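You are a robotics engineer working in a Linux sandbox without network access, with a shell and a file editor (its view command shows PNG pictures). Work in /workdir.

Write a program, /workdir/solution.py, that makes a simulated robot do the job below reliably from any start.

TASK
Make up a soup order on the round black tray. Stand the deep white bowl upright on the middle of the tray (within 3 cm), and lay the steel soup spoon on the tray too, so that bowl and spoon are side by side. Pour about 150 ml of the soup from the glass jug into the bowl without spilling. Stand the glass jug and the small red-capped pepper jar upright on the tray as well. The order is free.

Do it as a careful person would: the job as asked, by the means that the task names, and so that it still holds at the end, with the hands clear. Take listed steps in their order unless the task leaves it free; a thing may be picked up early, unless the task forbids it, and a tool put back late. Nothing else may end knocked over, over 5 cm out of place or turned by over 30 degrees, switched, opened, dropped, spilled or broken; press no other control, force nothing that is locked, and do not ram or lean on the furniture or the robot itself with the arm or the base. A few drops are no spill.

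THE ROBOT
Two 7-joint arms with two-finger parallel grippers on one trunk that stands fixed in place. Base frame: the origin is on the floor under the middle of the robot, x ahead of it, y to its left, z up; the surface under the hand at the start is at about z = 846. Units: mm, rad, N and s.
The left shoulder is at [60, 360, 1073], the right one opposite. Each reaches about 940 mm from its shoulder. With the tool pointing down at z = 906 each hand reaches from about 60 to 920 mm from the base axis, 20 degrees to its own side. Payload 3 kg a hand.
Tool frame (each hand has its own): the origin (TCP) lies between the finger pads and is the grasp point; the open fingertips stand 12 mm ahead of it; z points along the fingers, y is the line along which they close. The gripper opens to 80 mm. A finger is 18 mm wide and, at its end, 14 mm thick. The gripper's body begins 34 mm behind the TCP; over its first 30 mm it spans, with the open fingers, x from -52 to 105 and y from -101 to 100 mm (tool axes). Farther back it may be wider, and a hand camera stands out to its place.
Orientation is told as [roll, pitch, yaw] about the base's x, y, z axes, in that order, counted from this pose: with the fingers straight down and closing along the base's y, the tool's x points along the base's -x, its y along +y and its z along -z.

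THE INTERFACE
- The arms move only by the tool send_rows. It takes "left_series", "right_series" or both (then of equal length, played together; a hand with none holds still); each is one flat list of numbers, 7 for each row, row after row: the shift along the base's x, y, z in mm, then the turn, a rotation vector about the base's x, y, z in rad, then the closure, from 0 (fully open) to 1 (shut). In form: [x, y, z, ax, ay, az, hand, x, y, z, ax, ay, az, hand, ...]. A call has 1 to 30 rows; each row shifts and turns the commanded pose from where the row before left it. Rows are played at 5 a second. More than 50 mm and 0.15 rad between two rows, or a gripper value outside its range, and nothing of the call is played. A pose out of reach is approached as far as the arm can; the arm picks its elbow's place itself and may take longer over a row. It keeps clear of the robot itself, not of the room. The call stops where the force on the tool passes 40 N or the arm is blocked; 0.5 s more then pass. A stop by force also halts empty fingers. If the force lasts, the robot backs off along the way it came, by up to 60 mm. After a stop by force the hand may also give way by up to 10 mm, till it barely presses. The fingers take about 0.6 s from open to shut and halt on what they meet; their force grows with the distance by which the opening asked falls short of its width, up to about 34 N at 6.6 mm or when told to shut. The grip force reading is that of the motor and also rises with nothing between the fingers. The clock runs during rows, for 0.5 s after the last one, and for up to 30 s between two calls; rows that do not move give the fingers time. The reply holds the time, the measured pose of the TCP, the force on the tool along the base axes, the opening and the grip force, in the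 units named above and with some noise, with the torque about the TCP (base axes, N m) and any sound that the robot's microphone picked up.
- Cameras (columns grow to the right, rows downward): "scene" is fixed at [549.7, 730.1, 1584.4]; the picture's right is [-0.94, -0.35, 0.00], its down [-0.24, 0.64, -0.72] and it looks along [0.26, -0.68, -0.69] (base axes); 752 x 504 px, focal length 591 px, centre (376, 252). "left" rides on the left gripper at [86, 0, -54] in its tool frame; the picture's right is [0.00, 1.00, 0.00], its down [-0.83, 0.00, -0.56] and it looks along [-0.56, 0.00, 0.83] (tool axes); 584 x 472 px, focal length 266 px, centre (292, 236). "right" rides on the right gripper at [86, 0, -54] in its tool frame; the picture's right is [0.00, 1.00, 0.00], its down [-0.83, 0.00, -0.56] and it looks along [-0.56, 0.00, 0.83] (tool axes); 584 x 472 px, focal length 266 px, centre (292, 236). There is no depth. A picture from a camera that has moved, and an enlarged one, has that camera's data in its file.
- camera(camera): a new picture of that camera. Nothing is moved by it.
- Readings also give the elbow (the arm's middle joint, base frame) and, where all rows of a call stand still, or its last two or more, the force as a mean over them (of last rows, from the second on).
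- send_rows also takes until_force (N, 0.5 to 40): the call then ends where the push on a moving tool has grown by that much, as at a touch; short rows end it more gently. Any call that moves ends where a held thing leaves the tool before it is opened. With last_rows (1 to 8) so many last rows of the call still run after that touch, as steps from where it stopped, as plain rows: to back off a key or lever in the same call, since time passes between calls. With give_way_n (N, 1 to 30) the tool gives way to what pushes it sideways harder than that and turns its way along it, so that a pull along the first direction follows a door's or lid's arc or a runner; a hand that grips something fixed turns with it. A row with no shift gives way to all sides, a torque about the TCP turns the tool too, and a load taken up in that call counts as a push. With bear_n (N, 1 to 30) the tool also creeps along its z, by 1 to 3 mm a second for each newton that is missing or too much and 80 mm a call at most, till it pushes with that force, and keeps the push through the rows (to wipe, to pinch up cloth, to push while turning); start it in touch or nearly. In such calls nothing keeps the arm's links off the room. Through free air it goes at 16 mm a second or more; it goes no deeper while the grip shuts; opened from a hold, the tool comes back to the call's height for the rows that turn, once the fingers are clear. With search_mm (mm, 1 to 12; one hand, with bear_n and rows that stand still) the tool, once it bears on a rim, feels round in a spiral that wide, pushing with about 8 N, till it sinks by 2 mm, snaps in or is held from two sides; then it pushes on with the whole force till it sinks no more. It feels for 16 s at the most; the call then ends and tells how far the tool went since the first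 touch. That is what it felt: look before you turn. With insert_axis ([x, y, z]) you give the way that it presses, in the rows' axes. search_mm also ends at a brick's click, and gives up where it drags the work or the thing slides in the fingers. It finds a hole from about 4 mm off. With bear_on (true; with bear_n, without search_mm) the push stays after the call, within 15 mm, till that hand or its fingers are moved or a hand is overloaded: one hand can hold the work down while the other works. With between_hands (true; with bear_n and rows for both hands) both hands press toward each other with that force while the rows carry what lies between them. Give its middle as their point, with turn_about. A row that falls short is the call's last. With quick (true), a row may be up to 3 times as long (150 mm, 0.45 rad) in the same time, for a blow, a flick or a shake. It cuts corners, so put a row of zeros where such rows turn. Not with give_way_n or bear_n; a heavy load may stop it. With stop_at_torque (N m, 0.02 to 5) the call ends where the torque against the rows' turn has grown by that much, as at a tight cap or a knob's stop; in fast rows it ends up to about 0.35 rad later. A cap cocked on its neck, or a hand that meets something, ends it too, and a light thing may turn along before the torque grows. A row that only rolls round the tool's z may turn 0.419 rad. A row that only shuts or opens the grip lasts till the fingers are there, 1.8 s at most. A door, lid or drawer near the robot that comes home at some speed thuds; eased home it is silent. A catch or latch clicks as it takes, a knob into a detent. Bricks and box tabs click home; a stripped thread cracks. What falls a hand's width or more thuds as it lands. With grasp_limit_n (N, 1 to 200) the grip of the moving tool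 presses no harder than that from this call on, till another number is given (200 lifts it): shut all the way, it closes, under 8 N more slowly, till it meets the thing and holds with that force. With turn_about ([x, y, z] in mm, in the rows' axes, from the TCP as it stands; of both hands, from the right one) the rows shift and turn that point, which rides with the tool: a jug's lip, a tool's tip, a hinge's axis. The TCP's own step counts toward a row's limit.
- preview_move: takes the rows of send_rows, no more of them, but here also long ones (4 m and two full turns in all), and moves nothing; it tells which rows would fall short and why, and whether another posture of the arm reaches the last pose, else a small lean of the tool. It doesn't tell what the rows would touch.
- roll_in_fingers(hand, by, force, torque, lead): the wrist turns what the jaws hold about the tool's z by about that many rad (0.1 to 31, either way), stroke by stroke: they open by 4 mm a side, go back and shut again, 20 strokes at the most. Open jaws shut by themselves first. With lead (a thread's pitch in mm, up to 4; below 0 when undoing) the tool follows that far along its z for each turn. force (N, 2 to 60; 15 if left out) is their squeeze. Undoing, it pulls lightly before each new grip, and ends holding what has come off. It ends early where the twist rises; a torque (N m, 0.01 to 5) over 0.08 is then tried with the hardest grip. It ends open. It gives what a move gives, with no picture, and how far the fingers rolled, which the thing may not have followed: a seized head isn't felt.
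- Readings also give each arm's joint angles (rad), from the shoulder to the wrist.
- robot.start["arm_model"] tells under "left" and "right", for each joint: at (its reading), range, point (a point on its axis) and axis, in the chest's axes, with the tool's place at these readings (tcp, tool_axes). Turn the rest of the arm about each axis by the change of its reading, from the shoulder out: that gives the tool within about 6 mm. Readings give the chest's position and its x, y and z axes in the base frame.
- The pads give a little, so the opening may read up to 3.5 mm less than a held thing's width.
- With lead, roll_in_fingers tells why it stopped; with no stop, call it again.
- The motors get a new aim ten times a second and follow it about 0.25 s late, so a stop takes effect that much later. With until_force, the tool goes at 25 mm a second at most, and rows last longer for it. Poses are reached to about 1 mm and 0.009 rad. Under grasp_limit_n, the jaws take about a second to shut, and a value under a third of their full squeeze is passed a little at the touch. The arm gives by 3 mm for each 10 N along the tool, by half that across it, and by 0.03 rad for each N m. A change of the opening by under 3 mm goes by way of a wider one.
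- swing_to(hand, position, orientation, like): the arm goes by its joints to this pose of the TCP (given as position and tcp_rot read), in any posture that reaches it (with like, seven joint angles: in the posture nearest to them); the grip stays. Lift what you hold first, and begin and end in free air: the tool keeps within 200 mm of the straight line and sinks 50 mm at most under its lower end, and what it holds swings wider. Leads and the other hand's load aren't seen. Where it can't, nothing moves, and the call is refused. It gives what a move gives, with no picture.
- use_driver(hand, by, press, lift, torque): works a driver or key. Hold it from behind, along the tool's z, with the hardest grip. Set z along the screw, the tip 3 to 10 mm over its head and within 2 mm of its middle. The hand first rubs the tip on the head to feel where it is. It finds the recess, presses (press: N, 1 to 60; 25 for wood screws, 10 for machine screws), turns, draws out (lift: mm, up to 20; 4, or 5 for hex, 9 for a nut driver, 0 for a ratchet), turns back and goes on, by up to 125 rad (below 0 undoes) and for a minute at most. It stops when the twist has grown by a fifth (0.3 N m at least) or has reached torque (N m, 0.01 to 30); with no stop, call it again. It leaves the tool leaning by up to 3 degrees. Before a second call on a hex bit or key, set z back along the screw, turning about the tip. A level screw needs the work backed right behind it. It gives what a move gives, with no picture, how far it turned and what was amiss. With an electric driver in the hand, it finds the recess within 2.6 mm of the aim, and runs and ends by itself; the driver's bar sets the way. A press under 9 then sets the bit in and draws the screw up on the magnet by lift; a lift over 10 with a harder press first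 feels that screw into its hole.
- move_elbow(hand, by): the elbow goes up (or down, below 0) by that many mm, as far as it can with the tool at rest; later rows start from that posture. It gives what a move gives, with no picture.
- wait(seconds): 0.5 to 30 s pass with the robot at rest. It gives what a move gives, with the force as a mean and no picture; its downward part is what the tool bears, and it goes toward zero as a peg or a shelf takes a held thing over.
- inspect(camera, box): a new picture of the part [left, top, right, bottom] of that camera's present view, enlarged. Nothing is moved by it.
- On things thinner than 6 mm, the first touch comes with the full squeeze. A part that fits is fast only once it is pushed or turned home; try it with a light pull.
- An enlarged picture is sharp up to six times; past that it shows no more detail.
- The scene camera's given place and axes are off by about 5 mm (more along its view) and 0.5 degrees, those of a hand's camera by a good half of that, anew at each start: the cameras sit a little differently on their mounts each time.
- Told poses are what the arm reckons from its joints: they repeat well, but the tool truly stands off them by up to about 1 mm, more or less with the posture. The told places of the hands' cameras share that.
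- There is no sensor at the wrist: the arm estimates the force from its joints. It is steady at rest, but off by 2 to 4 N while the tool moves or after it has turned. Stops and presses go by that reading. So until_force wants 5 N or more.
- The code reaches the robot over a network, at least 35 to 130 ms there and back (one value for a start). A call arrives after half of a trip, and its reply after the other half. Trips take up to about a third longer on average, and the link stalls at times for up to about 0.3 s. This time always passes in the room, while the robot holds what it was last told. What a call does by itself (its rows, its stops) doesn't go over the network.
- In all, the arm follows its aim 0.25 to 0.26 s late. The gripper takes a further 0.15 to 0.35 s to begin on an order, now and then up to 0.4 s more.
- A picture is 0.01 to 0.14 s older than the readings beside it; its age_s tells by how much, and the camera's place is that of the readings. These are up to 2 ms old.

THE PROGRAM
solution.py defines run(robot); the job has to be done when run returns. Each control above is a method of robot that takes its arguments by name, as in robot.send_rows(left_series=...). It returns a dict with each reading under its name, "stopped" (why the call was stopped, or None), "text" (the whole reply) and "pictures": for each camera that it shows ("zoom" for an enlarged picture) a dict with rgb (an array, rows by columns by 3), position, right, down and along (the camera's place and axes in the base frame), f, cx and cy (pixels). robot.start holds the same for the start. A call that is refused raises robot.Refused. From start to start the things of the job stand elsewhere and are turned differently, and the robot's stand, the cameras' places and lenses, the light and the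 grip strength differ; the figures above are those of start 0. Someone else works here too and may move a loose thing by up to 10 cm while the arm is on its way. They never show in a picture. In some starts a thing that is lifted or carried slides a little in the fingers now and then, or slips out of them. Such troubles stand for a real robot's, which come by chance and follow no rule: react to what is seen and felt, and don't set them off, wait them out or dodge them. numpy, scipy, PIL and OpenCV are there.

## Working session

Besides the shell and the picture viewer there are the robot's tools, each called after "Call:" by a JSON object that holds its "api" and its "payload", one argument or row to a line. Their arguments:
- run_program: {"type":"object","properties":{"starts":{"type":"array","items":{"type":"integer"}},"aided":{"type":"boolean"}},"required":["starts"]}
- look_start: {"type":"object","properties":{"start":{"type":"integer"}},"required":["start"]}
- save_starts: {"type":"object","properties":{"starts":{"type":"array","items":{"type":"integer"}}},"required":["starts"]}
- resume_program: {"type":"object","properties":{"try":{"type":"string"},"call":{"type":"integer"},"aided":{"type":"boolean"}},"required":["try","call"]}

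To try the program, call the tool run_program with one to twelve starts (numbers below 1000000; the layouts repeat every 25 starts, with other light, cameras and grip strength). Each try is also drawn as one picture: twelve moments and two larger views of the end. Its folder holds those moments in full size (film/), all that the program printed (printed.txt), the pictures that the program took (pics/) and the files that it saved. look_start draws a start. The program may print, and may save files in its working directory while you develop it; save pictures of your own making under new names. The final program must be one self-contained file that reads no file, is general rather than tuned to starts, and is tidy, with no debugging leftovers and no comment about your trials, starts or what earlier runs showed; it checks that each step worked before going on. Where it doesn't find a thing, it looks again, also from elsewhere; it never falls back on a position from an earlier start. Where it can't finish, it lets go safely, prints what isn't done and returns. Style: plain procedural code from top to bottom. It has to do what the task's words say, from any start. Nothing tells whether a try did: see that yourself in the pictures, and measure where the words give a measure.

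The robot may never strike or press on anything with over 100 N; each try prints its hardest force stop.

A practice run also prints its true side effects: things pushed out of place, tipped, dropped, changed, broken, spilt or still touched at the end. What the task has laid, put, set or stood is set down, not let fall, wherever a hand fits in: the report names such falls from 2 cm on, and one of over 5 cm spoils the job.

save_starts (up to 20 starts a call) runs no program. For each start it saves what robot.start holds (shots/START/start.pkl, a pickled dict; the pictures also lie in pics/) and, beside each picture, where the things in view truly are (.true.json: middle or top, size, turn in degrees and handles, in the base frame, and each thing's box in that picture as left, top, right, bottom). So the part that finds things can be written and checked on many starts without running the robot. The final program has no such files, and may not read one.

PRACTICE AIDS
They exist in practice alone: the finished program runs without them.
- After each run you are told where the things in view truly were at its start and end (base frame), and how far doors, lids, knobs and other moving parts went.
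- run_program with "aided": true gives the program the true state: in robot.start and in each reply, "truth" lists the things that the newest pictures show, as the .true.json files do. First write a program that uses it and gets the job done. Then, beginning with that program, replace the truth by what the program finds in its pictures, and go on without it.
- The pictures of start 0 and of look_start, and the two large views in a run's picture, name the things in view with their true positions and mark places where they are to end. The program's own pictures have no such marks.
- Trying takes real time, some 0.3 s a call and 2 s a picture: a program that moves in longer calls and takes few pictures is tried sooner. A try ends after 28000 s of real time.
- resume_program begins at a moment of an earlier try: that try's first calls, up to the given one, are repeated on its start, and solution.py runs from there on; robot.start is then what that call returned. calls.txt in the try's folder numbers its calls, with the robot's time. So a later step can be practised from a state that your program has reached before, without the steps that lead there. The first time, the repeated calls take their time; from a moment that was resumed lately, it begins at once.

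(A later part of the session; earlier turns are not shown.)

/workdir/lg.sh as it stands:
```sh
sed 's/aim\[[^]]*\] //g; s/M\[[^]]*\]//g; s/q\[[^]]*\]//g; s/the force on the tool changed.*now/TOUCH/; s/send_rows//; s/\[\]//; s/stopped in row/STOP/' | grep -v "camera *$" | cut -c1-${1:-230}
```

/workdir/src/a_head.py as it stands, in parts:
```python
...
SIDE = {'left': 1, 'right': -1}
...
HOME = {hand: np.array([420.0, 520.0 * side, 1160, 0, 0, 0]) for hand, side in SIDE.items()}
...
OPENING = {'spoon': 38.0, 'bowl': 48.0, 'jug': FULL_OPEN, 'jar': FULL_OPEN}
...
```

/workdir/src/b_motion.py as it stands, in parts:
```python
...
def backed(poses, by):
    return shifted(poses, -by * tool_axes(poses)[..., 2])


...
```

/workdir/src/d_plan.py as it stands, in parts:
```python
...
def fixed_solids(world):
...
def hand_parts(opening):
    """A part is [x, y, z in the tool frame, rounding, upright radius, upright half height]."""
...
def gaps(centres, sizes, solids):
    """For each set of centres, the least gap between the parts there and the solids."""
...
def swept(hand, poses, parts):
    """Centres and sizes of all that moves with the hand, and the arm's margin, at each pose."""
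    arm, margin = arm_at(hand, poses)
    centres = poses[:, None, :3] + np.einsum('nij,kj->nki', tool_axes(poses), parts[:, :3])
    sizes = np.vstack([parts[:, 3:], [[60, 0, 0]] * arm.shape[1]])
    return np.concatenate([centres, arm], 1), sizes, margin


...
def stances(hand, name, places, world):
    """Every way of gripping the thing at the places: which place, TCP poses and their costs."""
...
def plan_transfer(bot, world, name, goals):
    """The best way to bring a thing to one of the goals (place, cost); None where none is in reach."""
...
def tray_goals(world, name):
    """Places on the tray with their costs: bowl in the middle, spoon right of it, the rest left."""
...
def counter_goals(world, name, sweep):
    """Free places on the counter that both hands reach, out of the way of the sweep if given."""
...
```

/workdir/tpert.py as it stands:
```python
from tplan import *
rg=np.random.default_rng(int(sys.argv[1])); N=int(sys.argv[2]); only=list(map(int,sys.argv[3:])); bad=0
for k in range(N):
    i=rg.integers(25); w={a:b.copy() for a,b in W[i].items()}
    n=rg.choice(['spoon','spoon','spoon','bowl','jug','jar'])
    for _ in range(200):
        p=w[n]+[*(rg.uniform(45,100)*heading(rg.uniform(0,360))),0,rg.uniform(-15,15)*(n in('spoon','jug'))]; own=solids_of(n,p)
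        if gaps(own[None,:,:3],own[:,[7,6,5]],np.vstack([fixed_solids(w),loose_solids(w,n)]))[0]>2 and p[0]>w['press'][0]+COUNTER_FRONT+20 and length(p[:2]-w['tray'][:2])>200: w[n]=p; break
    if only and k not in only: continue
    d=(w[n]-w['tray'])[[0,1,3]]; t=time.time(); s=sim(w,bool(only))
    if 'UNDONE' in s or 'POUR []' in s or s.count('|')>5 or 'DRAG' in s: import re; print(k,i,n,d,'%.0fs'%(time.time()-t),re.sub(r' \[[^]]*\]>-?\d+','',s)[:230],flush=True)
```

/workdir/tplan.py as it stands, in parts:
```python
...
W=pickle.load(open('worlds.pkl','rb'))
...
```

Call:
{"api": "run_program", "payload": {
  "starts": [1,4,6,10,13,15,17,22],
  "aided": true
}}

```text
start 1: the program ran to its end; ended at 205 s after 109 calls; force stops 0; side effects: none; picture: runs/018_start1/film.png
truly, at the start (base frame, mm): deep bowl middle [855.0, 4.0, 883.0], turned -90.0 degrees; round serving tray middle [670.0, -255.0, 859.0], turned -90.0 degrees; soup spoon middle [709.0, 85.0, 858.0], turned -91.0 degrees; small glass jug middle [625.0, 102.0, 924.0], turned -100.0 degrees; spice jar middle [877.0, 139.0, 917.0], turned -78.0 degrees; sandwich press switch middle [699.0, 290.0, 878.0], turned to -7.0 degrees (shut -7.0, open 7.0); sandwich press plate middle [813.0, 400.0, 943.0], turned to -0.0 degrees (shut 0.0, open 100.0); sandwich press middle [836.0, 400.0, 884.0], turned -90.0 degrees; oblong plate middle [972.0, -249.0, 1053.0], turned -89.0 degrees; stove kettle middle [965.0, 15.0, 1490.0], turned 10.0 degrees; oblong plate middle [973.0, -247.0, 1042.0], turned -89.0 degrees; oblong plate middle [973.0, -250.0, 1032.0], turned -89.0 degrees
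truly, at the end (base frame, mm): deep bowl middle [607.0, 156.0, 883.0], turned -92.0 degrees; round serving tray middle [673.0, -253.0, 859.0], turned -91.0 degrees; soup spoon middle [671.0, -381.0, 866.0], turned 3.0 degrees; small glass jug middle [574.0, -176.0, 932.0], turned 49.0 degrees; spice jar middle [877.0, 139.0, 917.0], turned -78.0 degrees; fridge counter cutlery drawer middle [689.0, -208.0, 728.0], slid to 0.0 (shut 0.0, open 344.0); oblong plate middle [971.0, -248.0, 916.0], turned -91.0 degrees; oblong plate middle [972.0, -248.0, 937.0], turned -92.0 degrees; oblong plate middle [973.0, -250.0, 926.0], turned -91.0 degrees; oblong plate middle [972.0, -249.0, 905.0], turned -91.0 degrees; oblong plate middle [973.0, -247.0, 947.0], turned -90.0 degrees; oblong plate middle [972.0, -250.0, 895.0], turned -91.0 degrees; oblong plate middle [973.0, -248.0, 958.0], turned -90.0 degrees; oblong plate middle [973.0, -249.0, 968.0], turned -90.0 degrees; oblong plate middle [973.0, -248.0, 979.0], turned -91.0 degrees; oblong plate middle [973.0, -248.0, 989.0], turned -91.0 degrees
truly, parts that move: sandwich press switch turns from -7 (shut) to 7 (open) degrees: -7 at the start, -7 to -7 on the way, -7 at the end; sandwich press plate turns from 0 (shut) to 100 (open) degrees: -0 at the start, -0 to -0 on the way, -0 at the end; fridge counter cutlery drawer slides from 0 (shut) to 344 (open) mm: 0 at the start, 0 to 0 on the way, 0 at the end; fridge counter defrost button slides from 0 (shut) to 4 (open) mm: -0 at the start, -0 to -0 on the way, -0 at the end; fridge counter right door turns from 0 (shut) to 105 (open) degrees: 0 at the start, 0 to 0 on the way, 0 at the end
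DROP spoon 211 ([57, 200, -4, -67], 18)
The spoon did not arrive.

start 4: the program ran to its end; ended at 96 s after 53 calls; force stops 0; side effects: none; picture: runs/018_start4/film.png
truly, at the start (base frame, mm): deep bowl middle [855.0, 4.0, 883.0], turned -90.0 degrees; round serving tray middle [670.0, -255.0, 859.0], turned -90.0 degrees; soup spoon middle [647.0, 16.0, 858.0], turned 27.0 degrees; small glass jug middle [592.0, 158.0, 924.0], turned 100.0 degrees; spice jar middle [827.0, 185.0, 917.0], turned 42.0 degrees; sandwich press switch middle [699.0, 290.0, 878.0], turned to -7.0 degrees (shut -7.0, open 7.0); oblong plate middle [971.0, -250.0, 1053.0], turned -89.0 degrees; oblong plate middle [973.0, -247.0, 1042.0], turned -89.0 degrees; oblong plate middle [973.0, -250.0, 1032.0], turned -89.0 degrees; oblong plate middle [973.0, -247.0, 1021.0], turned -91.0 degrees; oblong plate middle [970.0, -249.0, 1010.0], turned -91.0 degrees; oblong plate middle [974.0, -247.0, 1000.0], turned -91.0 degrees; sandwich press plate middle [813.0, 400.0, 943.0], turned to -0.0 degrees (shut 0.0, open 100.0); oblong plate middle [973.0, -248.0, 989.0], turned -91.0 degrees; oblong plate middle [973.0, -248.0, 979.0], turned -91.0 degrees; oblong plate middle [973.0, -249.0, 968.0], turned -90.0 degrees
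truly, at the end (base frame, mm): deep bowl middle [855.0, 4.0, 883.0], turned -90.0 degrees; round serving tray middle [669.0, -245.0, 859.0], turned -89.0 degrees; soup spoon middle [656.0, -376.0, 866.0], turned 176.0 degrees; small glass jug middle [592.0, 158.0, 924.0], turned 100.0 degrees; spice jar middle [827.0, 185.0, 917.0], turned 42.0 degrees; oblong plate middle [971.0, -248.0, 916.0], turned -91.0 degrees; oblong plate middle [972.0, -248.0, 937.0], turned -92.0 degrees; oblong plate middle [973.0, -250.0, 926.0], turned -91.0 degrees; oblong plate middle [972.0, -249.0, 905.0], turned -91.0 degrees; oblong plate middle [972.0, -250.0, 895.0], turned -91.0 degrees; oblong plate middle [973.0, -247.0, 947.0], turned -90.0 degrees; oblong plate middle [973.0, -248.0, 958.0], turned -90.0 degrees; oblong plate middle [973.0, -249.0, 968.0], turned -90.0 degrees; oblong plate middle [973.0, -248.0, 979.0], turned -91.0 degrees; oblong plate middle [970.0, -249.0, 864.0], turned -91.0 degrees; oblong plate middle [974.0, -248.0, 885.0], turned -90.0 degrees
truly, parts that move: sandwich press switch turns from -7 (shut) to 7 (open) degrees: -7 at the start, -7 to -7 on the way, -7 at the end; sandwich press plate turns from 0 (shut) to 100 (open) degrees: -0 at the start, -0 to -0 on the way, -0 at the end; fridge counter cutlery drawer slides from 0 (shut) to 344 (open) mm: 0 at the start, 0 to 0 on the way, 0 at the end
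DROP spoon 187 ([-19, 193, -3, 28], 7)
The spoon did not arrive.

start 6: the program ran to its end; ended at 186 s after 84 calls; force stops 0; side effects: none; picture: runs/018_start6/film.png
truly, at the start (base frame, mm): deep bowl middle [855.0, 54.0, 883.0], turned -90.0 degrees; round serving tray middle [670.0, -205.0, 859.0], turned -90.0 degrees; soup spoon middle [641.0, 33.0, 858.0], turned -6.0 degrees; small glass jug middle [592.0, 437.0, 924.0], turned 127.0 degrees; spice jar middle [631.0, 124.0, 917.0], turned -97.0 degrees; sandwich press switch middle [699.0, 340.0, 878.0], turned to -7.0 degrees (shut -7.0, open 7.0); sandwich press plate middle [813.0, 450.0, 943.0], turned to -0.0 degrees (shut 0.0, open 100.0); sandwich press middle [836.0, 450.0, 884.0], turned -90.0 degrees; side plate middle [971.0, 351.0, 1388.0], turned -90.0 degrees; side plate middle [969.0, 349.0, 1397.0], turned -90.0 degrees; side plate middle [970.0, 349.0, 1406.0], turned -90.0 degrees; side plate middle [969.0, 350.0, 1415.0], turned -91.0 degrees; side plate middle [970.0, 351.0, 1424.0], turned -90.0 degrees; side plate middle [969.0, 349.0, 1433.0], turned -90.0 degrees; side plate middle [969.0, 350.0, 1442.0], turned -90.0 degrees; stove kettle middle [965.0, 65.0, 1490.0], turned 10.0 degrees
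truly, at the end (base frame, mm): deep bowl middle [855.0, 54.0, 883.0], turned -90.0 degrees; round serving tray middle [670.0, -205.0, 859.0], turned -90.0 degrees; soup spoon middle [647.0, 7.0, 865.0], turned -9.0 degrees; small glass jug middle [592.0, 437.0, 924.0], turned 127.0 degrees; spice jar middle [631.0, 124.0, 917.0], turned -97.0 degrees; sandwich press switch middle [699.0, 340.0, 878.0], turned to -7.0 degrees (shut -7.0, open 7.0)
truly, parts that move: sandwich press switch turns from -7 (shut) to 7 (open) degrees: -7 at the start, -7 to -7 on the way, -7 at the end; sandwich press plate turns from 0 (shut) to 100 (open) degrees: -0 at the start, -0 to -0 on the way, -0 at the end; toaster browning dial turns from 0 (shut) to 250 (open) degrees: 100 at the start, 100 to 100 on the way, 100 at the end; toaster cancel button slides from 0 (shut) to 2 (open) mm: -0 at the start, -0 to -0 on the way, -0 at the end; fridge counter cutlery drawer slides from 0 (shut) to 344 (open) mm: 0 at the start, 0 to 0 on the way, 0 at the end
DROP spoon 202 ([-23, 212, -6, -9], 31)
The spoon did not arrive.
The spoon is not where it was.
The spoon is not where it was.
The spoon is not where it was.
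The spoon is not where it was.
Poured: 0 ml.
Not done: the spoon is not in its place on the tray; the bowl is not in its place on the tray; the jug is not in its place on the tray; the jar is not in its place on the tray; the portion is not right.

start 10: the program ran to its end; ended at 91 s after 51 calls; force stops 0; side effects: none; picture: runs/018_start10/film.png
truly, at the start (base frame, mm): deep bowl middle [862.0, 165.0, 883.0], turned -64.0 degrees; round serving tray middle [670.0, -205.0, 859.0], turned -90.0 degrees; soup spoon middle [650.0, 85.0, 858.0], turned -90.0 degrees; small glass jug middle [630.0, 239.0, 924.0], turned -90.0 degrees; spice jar middle [620.0, 340.0, 918.0], turned 97.0 degrees; sandwich press switch middle [699.0, 340.0, 878.0], turned to -7.0 degrees (shut -7.0, open 7.0); oblong plate middle [971.0, -200.0, 1053.0], turned -89.0 degrees; oblong plate middle [973.0, -197.0, 1042.0], turned -89.0 degrees; oblong plate middle [973.0, -200.0, 1032.0], turned -89.0 degrees; oblong plate middle [973.0, -197.0, 1021.0], turned -91.0 degrees; oblong plate middle [970.0, -199.0, 1010.0], turned -91.0 degrees; oblong plate middle [974.0, -197.0, 1000.0], turned -91.0 degrees; oblong plate middle [973.0, -198.0, 989.0], turned -91.0 degrees; oblong plate middle [973.0, -198.0, 979.0], turned -91.0 degrees; oblong plate middle [973.0, -199.0, 968.0], turned -90.0 degrees; oblong plate middle [973.0, -198.0, 958.0], turned -90.0 degrees
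truly, at the end (base frame, mm): deep bowl middle [862.0, 165.0, 883.0], turned -64.0 degrees; round serving tray middle [670.0, -205.0, 859.0], turned -90.0 degrees; soup spoon middle [671.0, -328.0, 866.0], turned 1.0 degrees; small glass jug middle [630.0, 239.0, 924.0], turned -90.0 degrees; spice jar middle [620.0, 340.0, 918.0], turned 97.0 degrees; fridge counter cutlery drawer middle [689.0, -158.0, 728.0], slid to 0.0 (shut 0.0, open 344.0); oblong plate middle [971.0, -198.0, 916.0], turned -91.0 degrees; oblong plate middle [972.0, -198.0, 937.0], turned -92.0 degrees; oblong plate middle [972.0, -199.0, 905.0], turned -91.0 degrees; oblong plate middle [973.0, -200.0, 926.0], turned -91.0 degrees; oblong plate middle [972.0, -200.0, 895.0], turned -91.0 degrees; oblong plate middle [973.0, -197.0, 947.0], turned -90.0 degrees; oblong plate middle [973.0, -198.0, 958.0], turned -90.0 degrees; oblong plate middle [973.0, -199.0, 968.0], turned -90.0 degrees; oblong plate middle [973.0, -198.0, 979.0], turned -91.0 degrees; oblong plate middle [970.0, -199.0, 864.0], turned -91.0 degrees
truly, parts that move: sandwich press switch turns from -7 (shut) to 7 (open) degrees: -7 at the start, -7 to -7 on the way, -7 at the end; sandwich press plate turns from 0 (shut) to 100 (open) degrees: -0 at the start, -0 to -0 on the way, -0 at the end; fridge counter cutlery drawer slides from 0 (shut) to 344 (open) mm: 0 at the start, 0 to 0 on the way, 0 at the end
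DROP spoon 193 ([-18, 193, 3, -69], 2)
The spoon did not arrive.

start 13: the program ran to its end; ended at 127 s after 62 calls; force stops 0; side effects: none; picture: runs/018_start13/film.png
truly, at the start (base frame, mm): deep bowl middle [855.0, 104.0, 883.0], turned -90.0 degrees; round serving tray middle [670.0, -155.0, 859.0], turned -90.0 degrees; soup spoon middle [623.0, 127.0, 858.0], turned -150.0 degrees; small glass jug middle [598.0, 320.0, 924.0], turned 67.0 degrees; spice jar middle [939.0, 272.0, 917.0], turned 113.0 degrees; oblong plate middle [971.0, -150.0, 1053.0], turned -89.0 degrees; sandwich press switch middle [699.0, 390.0, 878.0], turned to -7.0 degrees (shut -7.0, open 7.0); oblong plate middle [973.0, -147.0, 1042.0], turned -89.0 degrees; oblong plate middle [973.0, -150.0, 1032.0], turned -89.0 degrees; oblong plate middle [973.0, -147.0, 1021.0], turned -91.0 degrees; oblong plate middle [970.0, -149.0, 1010.0], turned -91.0 degrees; oblong plate middle [974.0, -147.0, 1000.0], turned -91.0 degrees; oblong plate middle [973.0, -148.0, 989.0], turned -91.0 degrees; oblong plate middle [973.0, -148.0, 979.0], turned -91.0 degrees; oblong plate middle [973.0, -149.0, 968.0], turned -90.0 degrees; oblong plate middle [973.0, -148.0, 958.0], turned -90.0 degrees
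truly, at the end (base frame, mm): deep bowl middle [855.0, 104.0, 883.0], turned -90.0 degrees; round serving tray middle [670.0, -155.0, 859.0], turned -90.0 degrees; soup spoon middle [669.0, -285.0, 866.0], turned 1.0 degrees; small glass jug middle [598.0, 320.0, 924.0], turned 67.0 degrees; spice jar middle [939.0, 272.0, 917.0], turned 113.0 degrees; fridge counter cutlery drawer middle [689.0, -108.0, 728.0], slid to 0.0 (shut 0.0, open 344.0); oblong plate middle [971.0, -148.0, 916.0], turned -91.0 degrees; oblong plate middle [972.0, -148.0, 937.0], turned -92.0 degrees; oblong plate middle [973.0, -150.0, 926.0], turned -91.0 degrees; oblong plate middle [972.0, -149.0, 905.0], turned -91.0 degrees; oblong plate middle [972.0, -150.0, 895.0], turned -91.0 degrees; oblong plate middle [973.0, -147.0, 947.0], turned -90.0 degrees; oblong plate middle [973.0, -148.0, 958.0], turned -90.0 degrees; oblong plate middle [973.0, -149.0, 968.0], turned -90.0 degrees; oblong plate middle [973.0, -148.0, 979.0], turned -91.0 degrees; oblong plate middle [970.0, -149.0, 864.0], turned -91.0 degrees
truly, parts that move: sandwich press switch turns from -7 (shut) to 7 (open) degrees: -7 at the start, -7 to -7 on the way, -7 at the end; sandwich press plate turns from 0 (shut) to 100 (open) degrees: -0 at the start, -0 to -0 on the way, -0 at the end; fridge counter cutlery drawer slides from 0 (shut) to 344 (open) mm: 0 at the start, 0 to 0 on the way, 0 at the end; fridge counter right door turns from 0 (shut) to 105 (open) degrees: 0 at the start, 0 to 0 on the way, 0 at the end; toaster browning dial turns from 0 (shut) to 250 (open) degrees: 100 at the start, 100 to 100 on the way, 100 at the end; fridge counter defrost button slides from 0 (shut) to 4 (open) mm: -0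 at the start, -0 to -0 on the way, -0 at the end
The spoon is not where it was.
DROP spoon 213 ([1, 200, 1, -110], 3)
The spoon did not arrive.

start 15: the program ran to its end; ended at 91 s after 51 calls; force stops 0; side effects: none; picture: runs/018_start15/film.png
truly, at the start (base frame, mm): deep bowl middle [962.0, 109.0, 883.0], turned -88.0 degrees; round serving tray middle [670.0, -205.0, 859.0], turned -90.0 degrees; soup spoon middle [736.0, 89.0, 858.0], turned -137.0 degrees; small glass jug middle [598.0, 273.0, 924.0], turned 104.0 degrees; spice jar middle [746.0, 217.0, 917.0], turned 99.0 degrees; sandwich press switch middle [699.0, 340.0, 878.0], turned to -7.0 degrees (shut -7.0, open 7.0); sandwich press plate middle [813.0, 450.0, 943.0], turned to -0.0 degrees (shut 0.0, open 100.0); sandwich press middle [836.0, 450.0, 884.0], turned -90.0 degrees
truly, at the end (base frame, mm): deep bowl middle [962.0, 109.0, 883.0], turned -88.0 degrees; round serving tray middle [670.0, -205.0, 859.0], turned -90.0 degrees; soup spoon middle [679.0, -329.0, 866.0], turned 0.0 degrees; small glass jug middle [598.0, 273.0, 924.0], turned 104.0 degrees; spice jar middle [746.0, 217.0, 917.0], turned 99.0 degrees; oblong plate middle [971.0, -198.0, 916.0], turned -91.0 degrees; oblong plate middle [972.0, -198.0, 937.0], turned -92.0 degrees; oblong plate middle [973.0, -200.0, 926.0], turned -91.0 degrees; oblong plate middle [972.0, -199.0, 905.0], turned -91.0 degrees; oblong plate middle [972.0, -200.0, 895.0], turned -91.0 degrees; oblong plate middle [973.0, -197.0, 947.0], turned -90.0 degrees; oblong plate middle [973.0, -198.0, 958.0], turned -90.0 degrees; oblong plate middle [973.0, -199.0, 968.0], turned -90.0 degrees; oblong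 plate middle [970.0, -199.0, 864.0], turned -91.0 degrees; oblong plate middle [974.0, -198.0, 885.0], turned -90.0 degrees; oblong plate middle [973.0, -198.0, 979.0], turned -91.0 degrees
truly, parts that move: sandwich press switch turns from -7 (shut) to 7 (open) degrees: -7 at the start, -7 to -7 on the way, -7 at the end; sandwich press plate turns from 0 (shut) to 100 (open) degrees: -0 at the start, -0 to -0 on the way, -0 at the end; fridge counter cutlery drawer slides from 0 (shut) to 344 (open) mm: 0 at the start, 0 to 0 on the way, 0 at the end
DROP spoon 162 ([41, 159, 7, -91], 1)
The spoon did not arrive.

start 17: the program ran to its end; ended at 98 s after 51 calls; force stops 0; side effects: none; picture: runs/018_start17/film.png
truly, at the start (base frame, mm): deep bowl middle [905.0, 4.0, 883.0], turned -90.0 degrees; round serving tray middle [720.0, -255.0, 859.0], turned -90.0 degrees; soup spoon middle [690.0, 119.0, 858.0], turned -151.0 degrees; small glass jug middle [651.0, 270.0, 924.0], turned 71.0 degrees; spice jar middle [919.0, 148.0, 917.0], turned 69.0 degrees; sandwich press switch middle [749.0, 290.0, 878.0], turned to -7.0 degrees (shut -7.0, open 7.0); sandwich press plate middle [863.0, 400.0, 943.0], turned to -0.0 degrees (shut 0.0, open 100.0); sandwich press middle [886.0, 400.0, 884.0], turned -90.0 degrees; side plate middle [1021.0, 301.0, 1388.0], turned -90.0 degrees; side plate middle [1019.0, 299.0, 1397.0], turned -90.0 degrees; side plate middle [1020.0, 299.0, 1406.0], turned -90.0 degrees; side plate middle [1019.0, 300.0, 1415.0], turned -91.0 degrees; side plate middle [1020.0, 301.0, 1424.0], turned -90.0 degrees; side plate middle [1019.0, 299.0, 1433.0], turned -90.0 degrees; side plate middle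 [1019.0, 300.0, 1442.0], turned -90.0 degrees
truly, at the end (base frame, mm): deep bowl middle [905.0, 4.0, 883.0], turned -90.0 degrees; round serving tray middle [720.0, -255.0, 859.0], turned -90.0 degrees; soup spoon middle [720.0, -376.0, 866.0], turned 0.0 degrees; small glass jug middle [651.0, 270.0, 924.0], turned 71.0 degrees; spice jar middle [919.0, 148.0, 917.0], turned 69.0 degrees; fridge counter cutlery drawer middle [739.0, -208.0, 728.0], slid to 0.0 (shut 0.0, open 344.0); oblong plate middle [1021.0, -248.0, 916.0], turned -91.0 degrees; oblong plate middle [1022.0, -248.0, 937.0], turned -92.0 degrees; oblong plate middle [1022.0, -249.0, 905.0], turned -91.0 degrees; oblong plate middle [1023.0, -250.0, 926.0], turned -91.0 degrees; oblong plate middle [1022.0, -250.0, 895.0], turned -91.0 degrees; oblong plate middle [1023.0, -247.0, 947.0], turned -90.0 degrees; oblong plate middle [1023.0, -248.0, 958.0], turned -90.0 degrees; oblong plate middle [1023.0, -249.0, 968.0], turned -90.0 degrees; oblong plate middle [1023.0, -248.0, 979.0], turned -91.0 degrees; oblong plate middle [1020.0, -249.0, 864.0], turned -91.0 degrees
truly, parts that move: sandwich press switch turns from -7 (shut) to 7 (open) degrees: -7 at the start, -7 to -7 on the way, -7 at the end; sandwich press plate turns from 0 (shut) to 100 (open) degrees: -0 at the start, -0 to -0 on the way, -0 at the end; fridge counter cutlery drawer slides from 0 (shut) to 344 (open) mm: 0 at the start, 0 to 0 on the way, 0 at the end; fridge counter right door turns from 0 (shut) to 105 (open) degrees: 0 at the start, 0 to 0 on the way, 0 at the end
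DROP spoon 210 ([-21, 198, 1, -102], 3)
The spoon did not arrive.

start 22: the program ran to its end; ended at 197 s after 107 calls; force stops 0; side effects: soup spoon was let fall 2 cm into its place; picture: runs/018_start22/film.png
truly, at the start (base frame, mm): deep bowl middle [806.0, -141.0, 883.0], turned -1.0 degrees; round serving tray middle [620.0, -505.0, 859.0], turned -90.0 degrees; soup spoon middle [589.0, -153.0, 858.0], turned 3.0 degrees; small glass jug middle [535.0, 33.0, 924.0], turned 97.0 degrees; spice jar middle [951.0, -147.0, 917.0], turned -88.0 degrees; sandwich press switch middle [649.0, 40.0, 878.0], turned to -7.0 degrees (shut -7.0, open 7.0); sandwich press plate middle [763.0, 150.0, 943.0], turned to -0.0 degrees (shut 0.0, open 100.0); oblong plate middle [922.0, -499.0, 1053.0], turned -89.0 degrees; oblong plate middle [923.0, -497.0, 1042.0], turned -89.0 degrees
truly, at the end (base frame, mm): deep bowl middle [806.0, -141.0, 883.0], turned -1.0 degrees; round serving tray middle [620.0, -505.0, 859.0], turned -90.0 degrees; soup spoon middle [592.0, -206.0, 858.0], turned 10.0 degrees; small glass jug middle [535.0, 33.0, 924.0], turned 97.0 degrees; spice jar middle [951.0, -147.0, 917.0], turned -88.0 degrees; toaster browning dial middle [622.0, 520.0, 888.0], turned to 100.0 degrees (shut 0.0, open 250.0); toaster lever middle [745.0, 550.0, 973.0], slid to -0.0 (shut 0.0, open 76.0); toaster middle [762.0, 550.0, 945.0], turned -90.0 degrees
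truly, parts that move: sandwich press switch turns from -7 (shut) to 7 (open) degrees: -7 at the start, -7 to -7 on the way, -7 at the end; sandwich press plate turns from 0 (shut) to 100 (open) degrees: -0 at the start, -0 to -0 on the way, -0 at the end; toaster browning dial turns from 0 (shut) to 250 (open) degrees: 100 at the start, 100 to 100 on the way, 100 at the end; microwave time dial turns from 0 (shut) to 330 (open) degrees: 0 at the start, 0 to 0 on the way, 0 at the end; fridge counter cutlery drawer slides from 0 (shut) to 344 (open) mm: 0 at the start, 0 to 0 on the way, 0 at the end; fridge counter right door turns from 0 (shut) to 105 (open) degrees: 0 at the start, 0 to 0 on the way, 0 at the end; toaster cancel button slides from 0 (shut) to 2 (open) mm: -0 at the start, -0 to -0 on the way, -0 at the end; toaster lever slides from 0 (shut) to 76 (open) mm: -0 at the start, -0 to -0 on the way, -0 at the end
DROP spoon 188 ([-11, 202, 0, 11], 0)
The spoon did not arrive.
The spoon is not where it was.
The spoon is not where it was.
The spoon did not arrive.
Poured: 0 ml.
Not done: the spoon is not in its place on the tray; the bowl is not in its place on the tray; the jug is not in its place on the tray; the jar is not in its place on the tray; the portion is not right.
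```

```bash
cd /workdir && for s in 6 22; do echo == $s; cat runs/018_start$s/log.txt | sh lg.sh 170 | grep -E "spoon|DRAG|STOP|FAILED" | head -60; done
```

```text
== 6
# find_spoon spoon [641.4  29.1 850.  355. ] q0.33 err[ 0.4 -3.9  0.   1. ]
# next_plan ['spoon', 'bowl', 'jug', 'jar'] spoon right c42 [649.3  28.4 871.3   8.   28.   -5. ] [ 670.9 -330.1  858.     0. ] 
# fit line_up spoon [641.4  30.  850.  356.4] d[0.  0.9 0.  1.4] q0.48 err[ 0.4 -3.   0.   2.4]
# fit line_up spoon [640.5  30.  850.  356.4] d[-0.9  0.   0.   0. ] q0.45 err[-0.5 -3.   0.   2.4]
38.6  r [649.5, 14.2, 906.6] w6.6 F[0.4, -2.8, -4.0]      spoon[642.0, 17.0, 893.0] y-9.0 t1 f885.0
39.8  r [652.2, -8.2, 907.0] w6.6 F[2.4, -0.3, -0.4]      spoon[645.0, -6.0, 893.0] y-9.0 t1 f885.0
41.4  r [652.4, -8.3, 907.3] w37.4 F[2.4, -0.3, -0.7]      spoon[647.0, 7.0, 865.0] y-9.0 t31 f844.0
# find_spoon spoon [647.   -0.5 850.  352.9] q0.26 err[-0.  -7.5  6.   1.9]
# next_plan ['spoon', 'bowl', 'jug', 'jar'] spoon left c58 [709.5  -8.4 864.    0.    0.   60. ] [590.4  11.5 850.    1.4] DRAG
# fit line_up spoon [652.2   9.9 850.  358.9] d[ 5.2 10.4  0.   6. ] q0.20 err[5.2 2.9 6.  7.9]
# find_spoon spoon [646.6  -2.2 850.   -7.9] q0.26 err[-0.4 -9.2  6.   1.1]
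# next_plan ['spoon', 'bowl', 'jug', 'jar'] spoon left c58 [709.  -10.9 864.    0.    0.   60. ] [589.8  10.1 850.    0. ] DRAG
# fit line_up spoon [639.4 -12.6 850.   -8.4] d[ -7.2 -10.4   0.   -0.5] q0.19 err[ -7.6 -19.6   6.    0.6]
# find_spoon spoon [644.   -1.5 850.   -7.7] q0.26 err[-3.  -8.5  6.   1.3]
# next_plan ['spoon', 'bowl', 'jug', 'jar'] spoon left c55 [706.4 -10.  864.    0.    0.   60. ] [587.   10.5 850.   -0.1] DRAG
# fit line_up spoon [654.5  -5.6 850.   -1.6] d[10.5 -4.1  0.   6.2] q0.20 err[  7.5 -12.6   6.    7.4]
# find_spoon spoon [647.3   1.3 850.  351.5] q0.30 err[ 0.3 -5.7  6.   0.5]
# next_plan ['spoon', 'bowl', 'jug', 'jar'] spoon left c56 [709.6  -8.  864.    0.    0.   60. ] [590.5  14.2 850.   -0.8] DRAG
# fit line_up spoon [658.8 -10.9 850.  360.1] d[ 11.5 -12.2   0.    8.6] q0.21 err[ 11.8 -17.9   6.    9.1]
# find_spoon spoon [646.5  -0.1 850.   -7.3] q0.29 err[-0.5 -7.1  6.   1.7]
== 22
# find_spoon spoon [ 590.1 -152.8  850.     1.3] q0.38 err[ 1.1  0.2  0.  -1.7]
# next_plan ['spoon', 'bowl', 'jug', 'jar'] spoon right c10 [ 598.1 -152.6  865.     0.     0.     1.3] [ 620.4 -627.5  858.     0. ] 
# fit line_up spoon [ 586.8 -152.2  850.     3. ] d[-3.4  0.6  0.   1.7] q0.74 err[-2.2  0.8  0.   0. ]
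# fit line_up spoon [ 588.6 -152.8  850.     2.9] d[ 0.4 -0.6  0.  -0.1] q0.76 err[-0.4  0.2  0.  -0.2]
42.3  r [598.1, -152.7, 901.0] w6.5 F[0.2, -1.2, -1.0]      spoon[590.0, -153.0, 895.0] y1.0 t1 f886.0
45.5  r [617.5, -319.8, 900.6] w6.5 F[0.3, 0.3, 0.1]      spoon[609.0, -320.0, 895.0] y1.0 t1 f886.0
46.6  r [617.5, -320.1, 900.6] w38.4 F[0.4, 0.0, 0.6]      spoon[609.0, -305.0, 860.0] y10.0 t8 f848.0
48.7 wait    spoon[609.0, -303.0, 858.0] y11.0 t0 f850.0
# find_spoon spoon [ 607.6 -302.3  850.    10. ] q0.28 err[-1.4  0.7  0.  -1. ]
# next_plan ['spoon', 'bowl', 'jug', 'jar'] spoon right c18 [ 669.6 -291.3  864.     0.     0.    60. ] [ 610.7 -234.5  850.    42.3] DRAG
# fit line_up spoon [ 608.1 -303.3  850.    10.9] d[ 0.5 -1.   0.   0.9] q0.42 err[-0.9 -0.3  0.  -0.1]
# fit line_up spoon [ 607.5 -303.4  850.    10.6] d[-0.8 -0.4  0.  -0.3] q0.37 err[-1.5 -0.4  0.  -0.4]
# find_spoon spoon [ 608.1 -303.4  850.    11. ] q0.28 err[-0.9 -0.4  0.   0. ]
# next_plan ['spoon', 'bowl', 'jug', 'jar'] spoon right c20 [ 670.  -291.3  864.     0.     0.    60. ] [ 611.7 -235.   850.    42.9] DRAG
# fit line_up spoon [ 609.8 -301.7  850.     9.9] d[ 1.6  1.6  0.  -1.1] q0.49 err[ 0.8  1.3  0.  -1.1]
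# fit line_up spoon [ 607.4 -304.1  850.    10.9] d[-1.9 -1.5  0.   1.1] q0.35 err[-1.6 -1.1  0.  -0.1]
# find_spoon spoon [ 607.3 -303.4  850.    10.8] q0.28 err[-1.7 -0.4  0.  -0.2]
# next_plan ['spoon', 'bowl', 'jug', 'jar'] spoon right c20 [ 669.2 -291.6  864.     0.     0.    60. ] [ 610.5 -235.2  850.    42.8] DRAG
# fit line_up spoon [ 605.4 -303.4  850.    10. ] d[-1.9  0.   0.  -0.8] q0.47 err[-3.6 -0.4  0.  -1. ]
# fit line_up spoon [ 611.2 -305.2  850.    13.4] d[ 5.6 -2.2  0.   3.4] q0.40 err[ 2.2 -2.2  0.   2.4]
# fit line_up spoon [ 607.6 -302.3  850.     9.3] d[-3.5  3.1  0.  -4.1] q0.48 err[-1.4  0.7  0.  -1.7]
# fit line_up spoon [ 607.4 -303.   850.    10.1] d[ 0.  -0.2  0.   0.8] q0.49 err[-1.6 -0.   0.  -0.9]
135.5  r [669.6, -291.6, 871.7] w0.0 F[0.0, 0.0, 1.8]   STOP 11 (right hand): TOUCH   
140.5  r [657.2, -193.4, 871.1] w0.0 F[-0.2, -0.6, 4.6]      spoon[597.0, -205.0, 863.0] y11.0 t4 f848.0
142.2  r [656.7, -192.1, 919.5] w0.0 F[-1.9, 0.9, 0.3]      spoon[597.0, -205.0, 858.0] y11.0 t0 f850.0
# find_spoon spoon [ 598.  -205.7  850.    10. ] q0.37 err[ 1.  -0.7  0.  -1. ]
# next_plan ['spoon', 'bowl', 'jug', 'jar'] spoon right c9 [ 605.9 -204.3  865.     0.     0.    10. ] [ 619.9 -628.9  858.     0. ] 
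# fit line_up spoon [ 596.2 -204.5  850.    11.3] d[-1.8  1.2  0.   1.3] q0.69 err[-0.8  0.5  0.   0.3]
# fit line_up spoon [ 596.5 -204.3  850.    11.3] d[-0.4  0.   0.   0. ] q0.71 err[-0.5  0.7  0.   0.3]
174.7  r [605.2, -204.1, 901.6] w0.0 F[-1.4, 1.6, -0.5]      spoon[592.0, -206.0, 858.0] y10.0 t0 f850.0
# find_spoon spoon [ 591.8 -204.8  850.     8.7] q0.36 err[-0.2  1.2  0.  -1.3]
```

```bash
cd /workdir && for s in 1 4; do echo == $s; cat runs/018_start$s/log.txt | sh lg.sh 210 | grep -E "spoon|DRAG|STOP|FAILED|tray\[" | head -40; done
```

```text
== 1
# find_spoon spoon [708.4  84.9 850.  273.2] q0.39 err[-0.6 -0.1  0.   4.2]
# next_plan ['spoon', 'bowl', 'jug', 'jar'] jug left c15 [ 629.5  111.9  983.     0.     0.  -100. ] [ 564.3 -188.1  858.    48.8] 
54.6  l [564.2, -187.8, 990.7] w65.6 F[0.0, -1.0, -4.6]   STOP 14 (left hand): TOUCH l   jug[571.0, -179.0, 932.0] y49.0 t0 f858.0
# find_spoon spoon [709.   82.  850.  273.2] q0.44 err[ 0.  -3.   0.   4.2]
# next_plan ['spoon', 'bowl', 'jar'] spoon right c29 [708.8  86.  869.   -8.    0.   93.2] [ 672.6 -379.4  858.     0. ] 
# fit line_up spoon [709.   83.2 850.  268.8] d[ 0.   1.2  0.  -4.4] q0.62 err[ 0.  -1.8  0.  -0.2]
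# fit line_up spoon [709.3  83.4 850.  268.8] d[0.4 0.6 0.  0. ] q0.62 err[ 0.3 -1.6  0.  -0.2]
105.2  r [709.3, 86.4, 905.2] w7.5 F[-0.1, 0.5, -2.3]      spoon[710.0, 85.0, 894.0] y-88.0 t1 f885.0
108.0  r [725.9, -51.6, 905.2] w7.5 F[1.2, 1.1, -0.9]      spoon[728.0, -53.0, 894.0] y-63.0 t1 f886.0
109.4  r [726.0, -52.3, 904.7] w38.4 F[0.0, -0.1, 0.6]      spoon[727.0, -55.0, 867.0] y-67.0 t18 f846.0
# find_spoon spoon [727.4 -58.  858.  295.4] q0.38 err[ 0.4 -3.  12.   2.4]
# next_plan ['spoon', 'bowl', 'jar'] bowl right c31 [786.7   2.1 898.  -20.    0.   90. ] [607.6 153.9 850.    0. ] 
157.0  r [534.9, 156.8, 901.0] w8.2 F[0.2, 0.2, -2.1]   STOP 22 (right hand): TOUCH    bowl[607.0, 156.0, 884.0] y-92.0 t1 f849.0
# find_spoon spoon [727.4 -57.7 858.2 295.1] q0.40 err[ 0.4 -2.7 12.2  2.1]
# next_plan ['spoon', 'bowl', 'jar'] spoon right c38 [730.8 -65.  878.4  -8.   15.  -64.9] [ 672.1 -379.9  858.     0. ] 
# fit line_up spoon [728.  -60.2 858.2 292.9] d[ 0.6 -2.5  0.  -2.2] q0.57 err[ 1.  -5.2 12.2 -0.1]
# fit line_up spoon [726.9 -58.  858.2 292.4] d[-1.   1.8  0.  -0.5] q0.54 err[-0.1 -3.  12.2 -0.6]
191.0  r [729.7, -65.2, 880.9] w6.5 F[-1.7, -0.9, 3.2]      tray[673.0, -253.0, 859.0] y-91.0 t0 f850.0 spoon[726.0, -56.0, 867.0] y-64.0 t16 f847.0 jug[574.0, -176.0, 932.0] y49.0 t0 f858.0
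192.9  r [730.6, -64.7, 904.9] w6.5 F[-1.0, -0.2, -0.4]      spoon[726.0, -56.0, 890.0] y-60.0 t12 f872.0
198.3  r [680.1, -379.4, 905.7] w6.5 F[0.0, -1.2, 2.3]      spoon[672.0, -380.0, 891.0] y4.0 t8 f873.0
201.8  r [679.9, -379.4, 880.8] w6.1 F[1.0, -1.4, 0.6]   STOP 15 (right hand): TOUCH    spoon[671.0, -380.0, 866.0] y3.0 t0 f858.0
== 4
# find_spoon spoon [648.6  16.8 850.   27.8] q0.35 err[1.6 0.8 0.  0.8]
# next_plan ['spoon', 'bowl', 'jug', 'jar'] spoon right c34 [645.1  14.9 870.2   8.  -15.   27.8] [ 672.3 -380.2  858.     0. ] 
# fit line_up spoon [647.4  14.9 850.   26.6] d[-1.2 -1.9  0.  -1.1] q0.69 err[ 0.4 -1.1  0.  -0.3]
# fit line_up spoon [648.4  15.6 850.   27. ] d[-0.1 -0.1  0.   0.4] q0.66 err[ 1.4 -0.4  0.   0. ]
37.0  r [644.5, 1.4, 905.6] w7.0 F[-0.9, -1.2, -1.8]      spoon[646.0, 4.0, 893.0] y28.0 t0 f884.0
39.0  r [648.1, -72.8, 906.6] w7.0 F[0.4, 0.1, -1.8]      spoon[649.0, -71.0, 893.0] y27.0 t0 f885.0
40.1  r [648.2, -73.3, 906.8] w38.0 F[0.0, 0.1, -0.6]      spoon[651.0, -62.0, 866.0] y28.0 t7 f847.0
# find_spoon spoon [650.3 -64.2 857.5  26.9] q0.26 err[-0.7 -2.2 10.5 -1.1]
# next_plan ['spoon', 'bowl', 'jug', 'jar'] spoon right c82 [668.1 -55.2 878.8   8.   28.  206.9] [ 670.5 -377.6  858.   180. ] 
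# fit line_up spoon [648.3 -63.9 857.5  28.4] d[-2.   0.2  0.   1.5] q0.68 err[-2.7 -1.9 10.5  0.4]
# fit line_up spoon [646.4 -64.5 857.5  28.2] d[-1.9 -0.6  0.  -0.2] q0.69 err[-4.6 -2.5 10.5  0.2]
77.4  r [664.9, -54.1, 880.6] w6.5 F[0.6, -1.9, 5.4]      tray[669.0, -245.0, 859.0] y-89.0 t0 f850.0 spoon[660.0, -58.0, 866.0] y24.0 t7 f847.0
79.1  r [667.5, -41.9, 904.9] w6.2 F[0.0, -0.9, -1.7]      spoon[662.0, -45.0, 891.0] y23.0 t7 f871.0
84.1  r [673.6, -197.9, 907.4] w6.2 F[-1.0, -1.0, -1.0]      spoon[671.0, -192.0, 893.0] y-80.0 t7 f874.0
89.2  r [651.3, -379.0, 907.1] w6.2 F[0.1, -3.2, -2.3]      spoon[657.0, -378.0, 893.0] y176.0 t8 f872.0
92.7  r [650.9, -377.1, 880.9] w6.5 F[-1.3, 0.0, 1.0]   STOP 15 (right hand): TOUCH    spoon[656.0, -376.0, 866.0] y176.0 t0 f858.0
```

```bash
cd /workdir && cat > t16.py <<'E'
from tplan import *
def probe(i,name,rel,others={}):
    w={a:b.copy() for a,b in W[i].items()}
    w[name]=w['tray']+rel
    for n in others: w[n]=tray_goals(w,n)[0][0]
    print('---',i,name,w[name])
    for hand in SIDE:
        _,picks,c=stances(hand,name,[w[name]],w)
        flat=picks.reshape(-1,6); ce,sz,m=swept(hand,flat,hand_parts(OPENING[name])); fx=gaps(ce,sz,fixed_solids(w))
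        ce2,sz2,m2=swept(hand,backed(flat,50),hand_parts(OPENING[name])); fx2=gaps(ce2,sz2,fixed_solids(w))
        o=np.argsort(-np.minimum(np.minimum(m,m2),np.minimum(fx,fx2)-3))[:4]
        for k in o: print(hand,flat[k],'margin',round(m[k]),round(m2[k]),'fixed',round(fx[k]),round(fx2[k]),'cost',round(c.ravel()[k]))
    bot={'aim':dict(HOME),'failed_grips':[],'clearing_for':None}
    for g in (tray_goals(w,name),counter_goals(w,name,None)):
        p=plan_transfer(bot,w,name,g); print(len(g),p and {k:v for k,v in p.items() if k in('hand','pick','put','cost')})
probe(17,'jar',[255,399,0,0],['spoon','bowl','jug'])
probe(17,'bowl',[262,275,0,0],['spoon','jug'])
probe(0,'jar',[346,400,0,0],['spoon','bowl','jug'])
E
python t16.py; python tpert.py 2 100 10 23 44 50 71 | grep STUCK
```

```text
--- 17 jar [975. 144. 850.   0.]
left [ 975.  144.  974.    0.   62. -195.] margin -7 23 fixed 6 21 cost 100039
left [975. 144. 974.   0. -62. -15.] margin -7 23 fixed 6 21 cost 100039
left [975. 144. 974.   0. -62.   0.] margin -8 17 fixed 5 37 cost 100040
left [ 975.  144.  974.    0.   62. -180.] margin -8 17 fixed 5 37 cost 100040
right [975. 144. 974.   0. -62.  30.] margin -108 -62 fixed 39 71 cost 100289
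right [975. 144. 974.   0.  62. 210.] margin -108 -62 fixed 39 71 cost 100289
right [975. 144. 974.   0.  62. 195.] margin -110 -66 fixed 24 50 cost 100298
right [975. 144. 974.   0. -62.  15.] margin -110 -66 fixed 24 50 cost 100298
3 None
16 None
--- 17 bowl [982.  20. 850.   0.]
left [ 926.   64.  898.   30.   15. -120.] margin -17 11 fixed 74 82 cost 101195
left [926.  64. 898. -30. -15.  60.] margin -17 11 fixed 77 98 cost 101072
left [911.  28. 898. -30.  15.  75.] margin -17 10 fixed 58 85 cost 100041
left [ 911.   28.  898.   30.  -15. -105.] margin -17 10 fixed 84 66 cost 101213
right [926. -24. 898.  30. -15. -60.] margin -31 -3 fixed 16 29 cost 100073
right [911.  12. 898.  30.  15. -75.] margin -31 -3 fixed 36 35 cost 100067
right [911.  12. 898. -30. -15. 105.] margin -31 -3 fixed -15 2 cost 100132
right [913.   2. 898.  30.   0. -75.] margin -33 -7 fixed 39 46 cost 100064
1 None
16 None
--- 0 jar [1016.  245.  850.    0.]
left [1016.  245.  974.    0.   62. -180.] margin -28 10 fixed 7 38 cost 100067
left [1016.  245.  974.    0.  -62.    0.] margin -28 10 fixed 7 38 cost 100067
left [1016.  245.  974.    0.  -62.  -15.] margin -29 9 fixed 16 15 cost 100059
left [1016.  245.  974.    0.   62. -195.] margin -29 9 fixed 16 15 cost 100059
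right [1016.  245.  974.    0.   62. -150.] margin -195 -149 fixed 5 43 cost 100766
right [1016.  245.  974.    0.  -62.   30.] margin -195 -149 fixed 5 43 cost 100766
right [1016.  245.  974.    0.   62.  210.] margin -195 -149 fixed 5 43 cost 100766
right [1016.  245.  974.    0.   62. -135.] margin -196 -152 fixed -9 22 cost 100804
3 None
16 None
10 0 jar [330. 485.   0.] 3s  | spoon r c18 | bowl l c5 | jug l c23 STUCK['jar'] UNDONE
23 18 jar [327. 340.   0.] 3s  | spoon l c20 | bowl l c5 | jug l c23 STUCK['jar'] UNDONE
44 23 jar [309. 480.   0.] 3s  | spoon r c11 | bowl r c6 | jug r c27 STUCK['jar'] UNDONE
50 19 jar [283. 408.   0.] 3s  | spoon r c9 | bowl l c6 | jug l c21 STUCK['jar'] UNDONE
71 13 jar [346. 367.   0.] 3s  | spoon r c14 | bowl l c5 | jug l c16 STUCK['jar'] UNDONE
```

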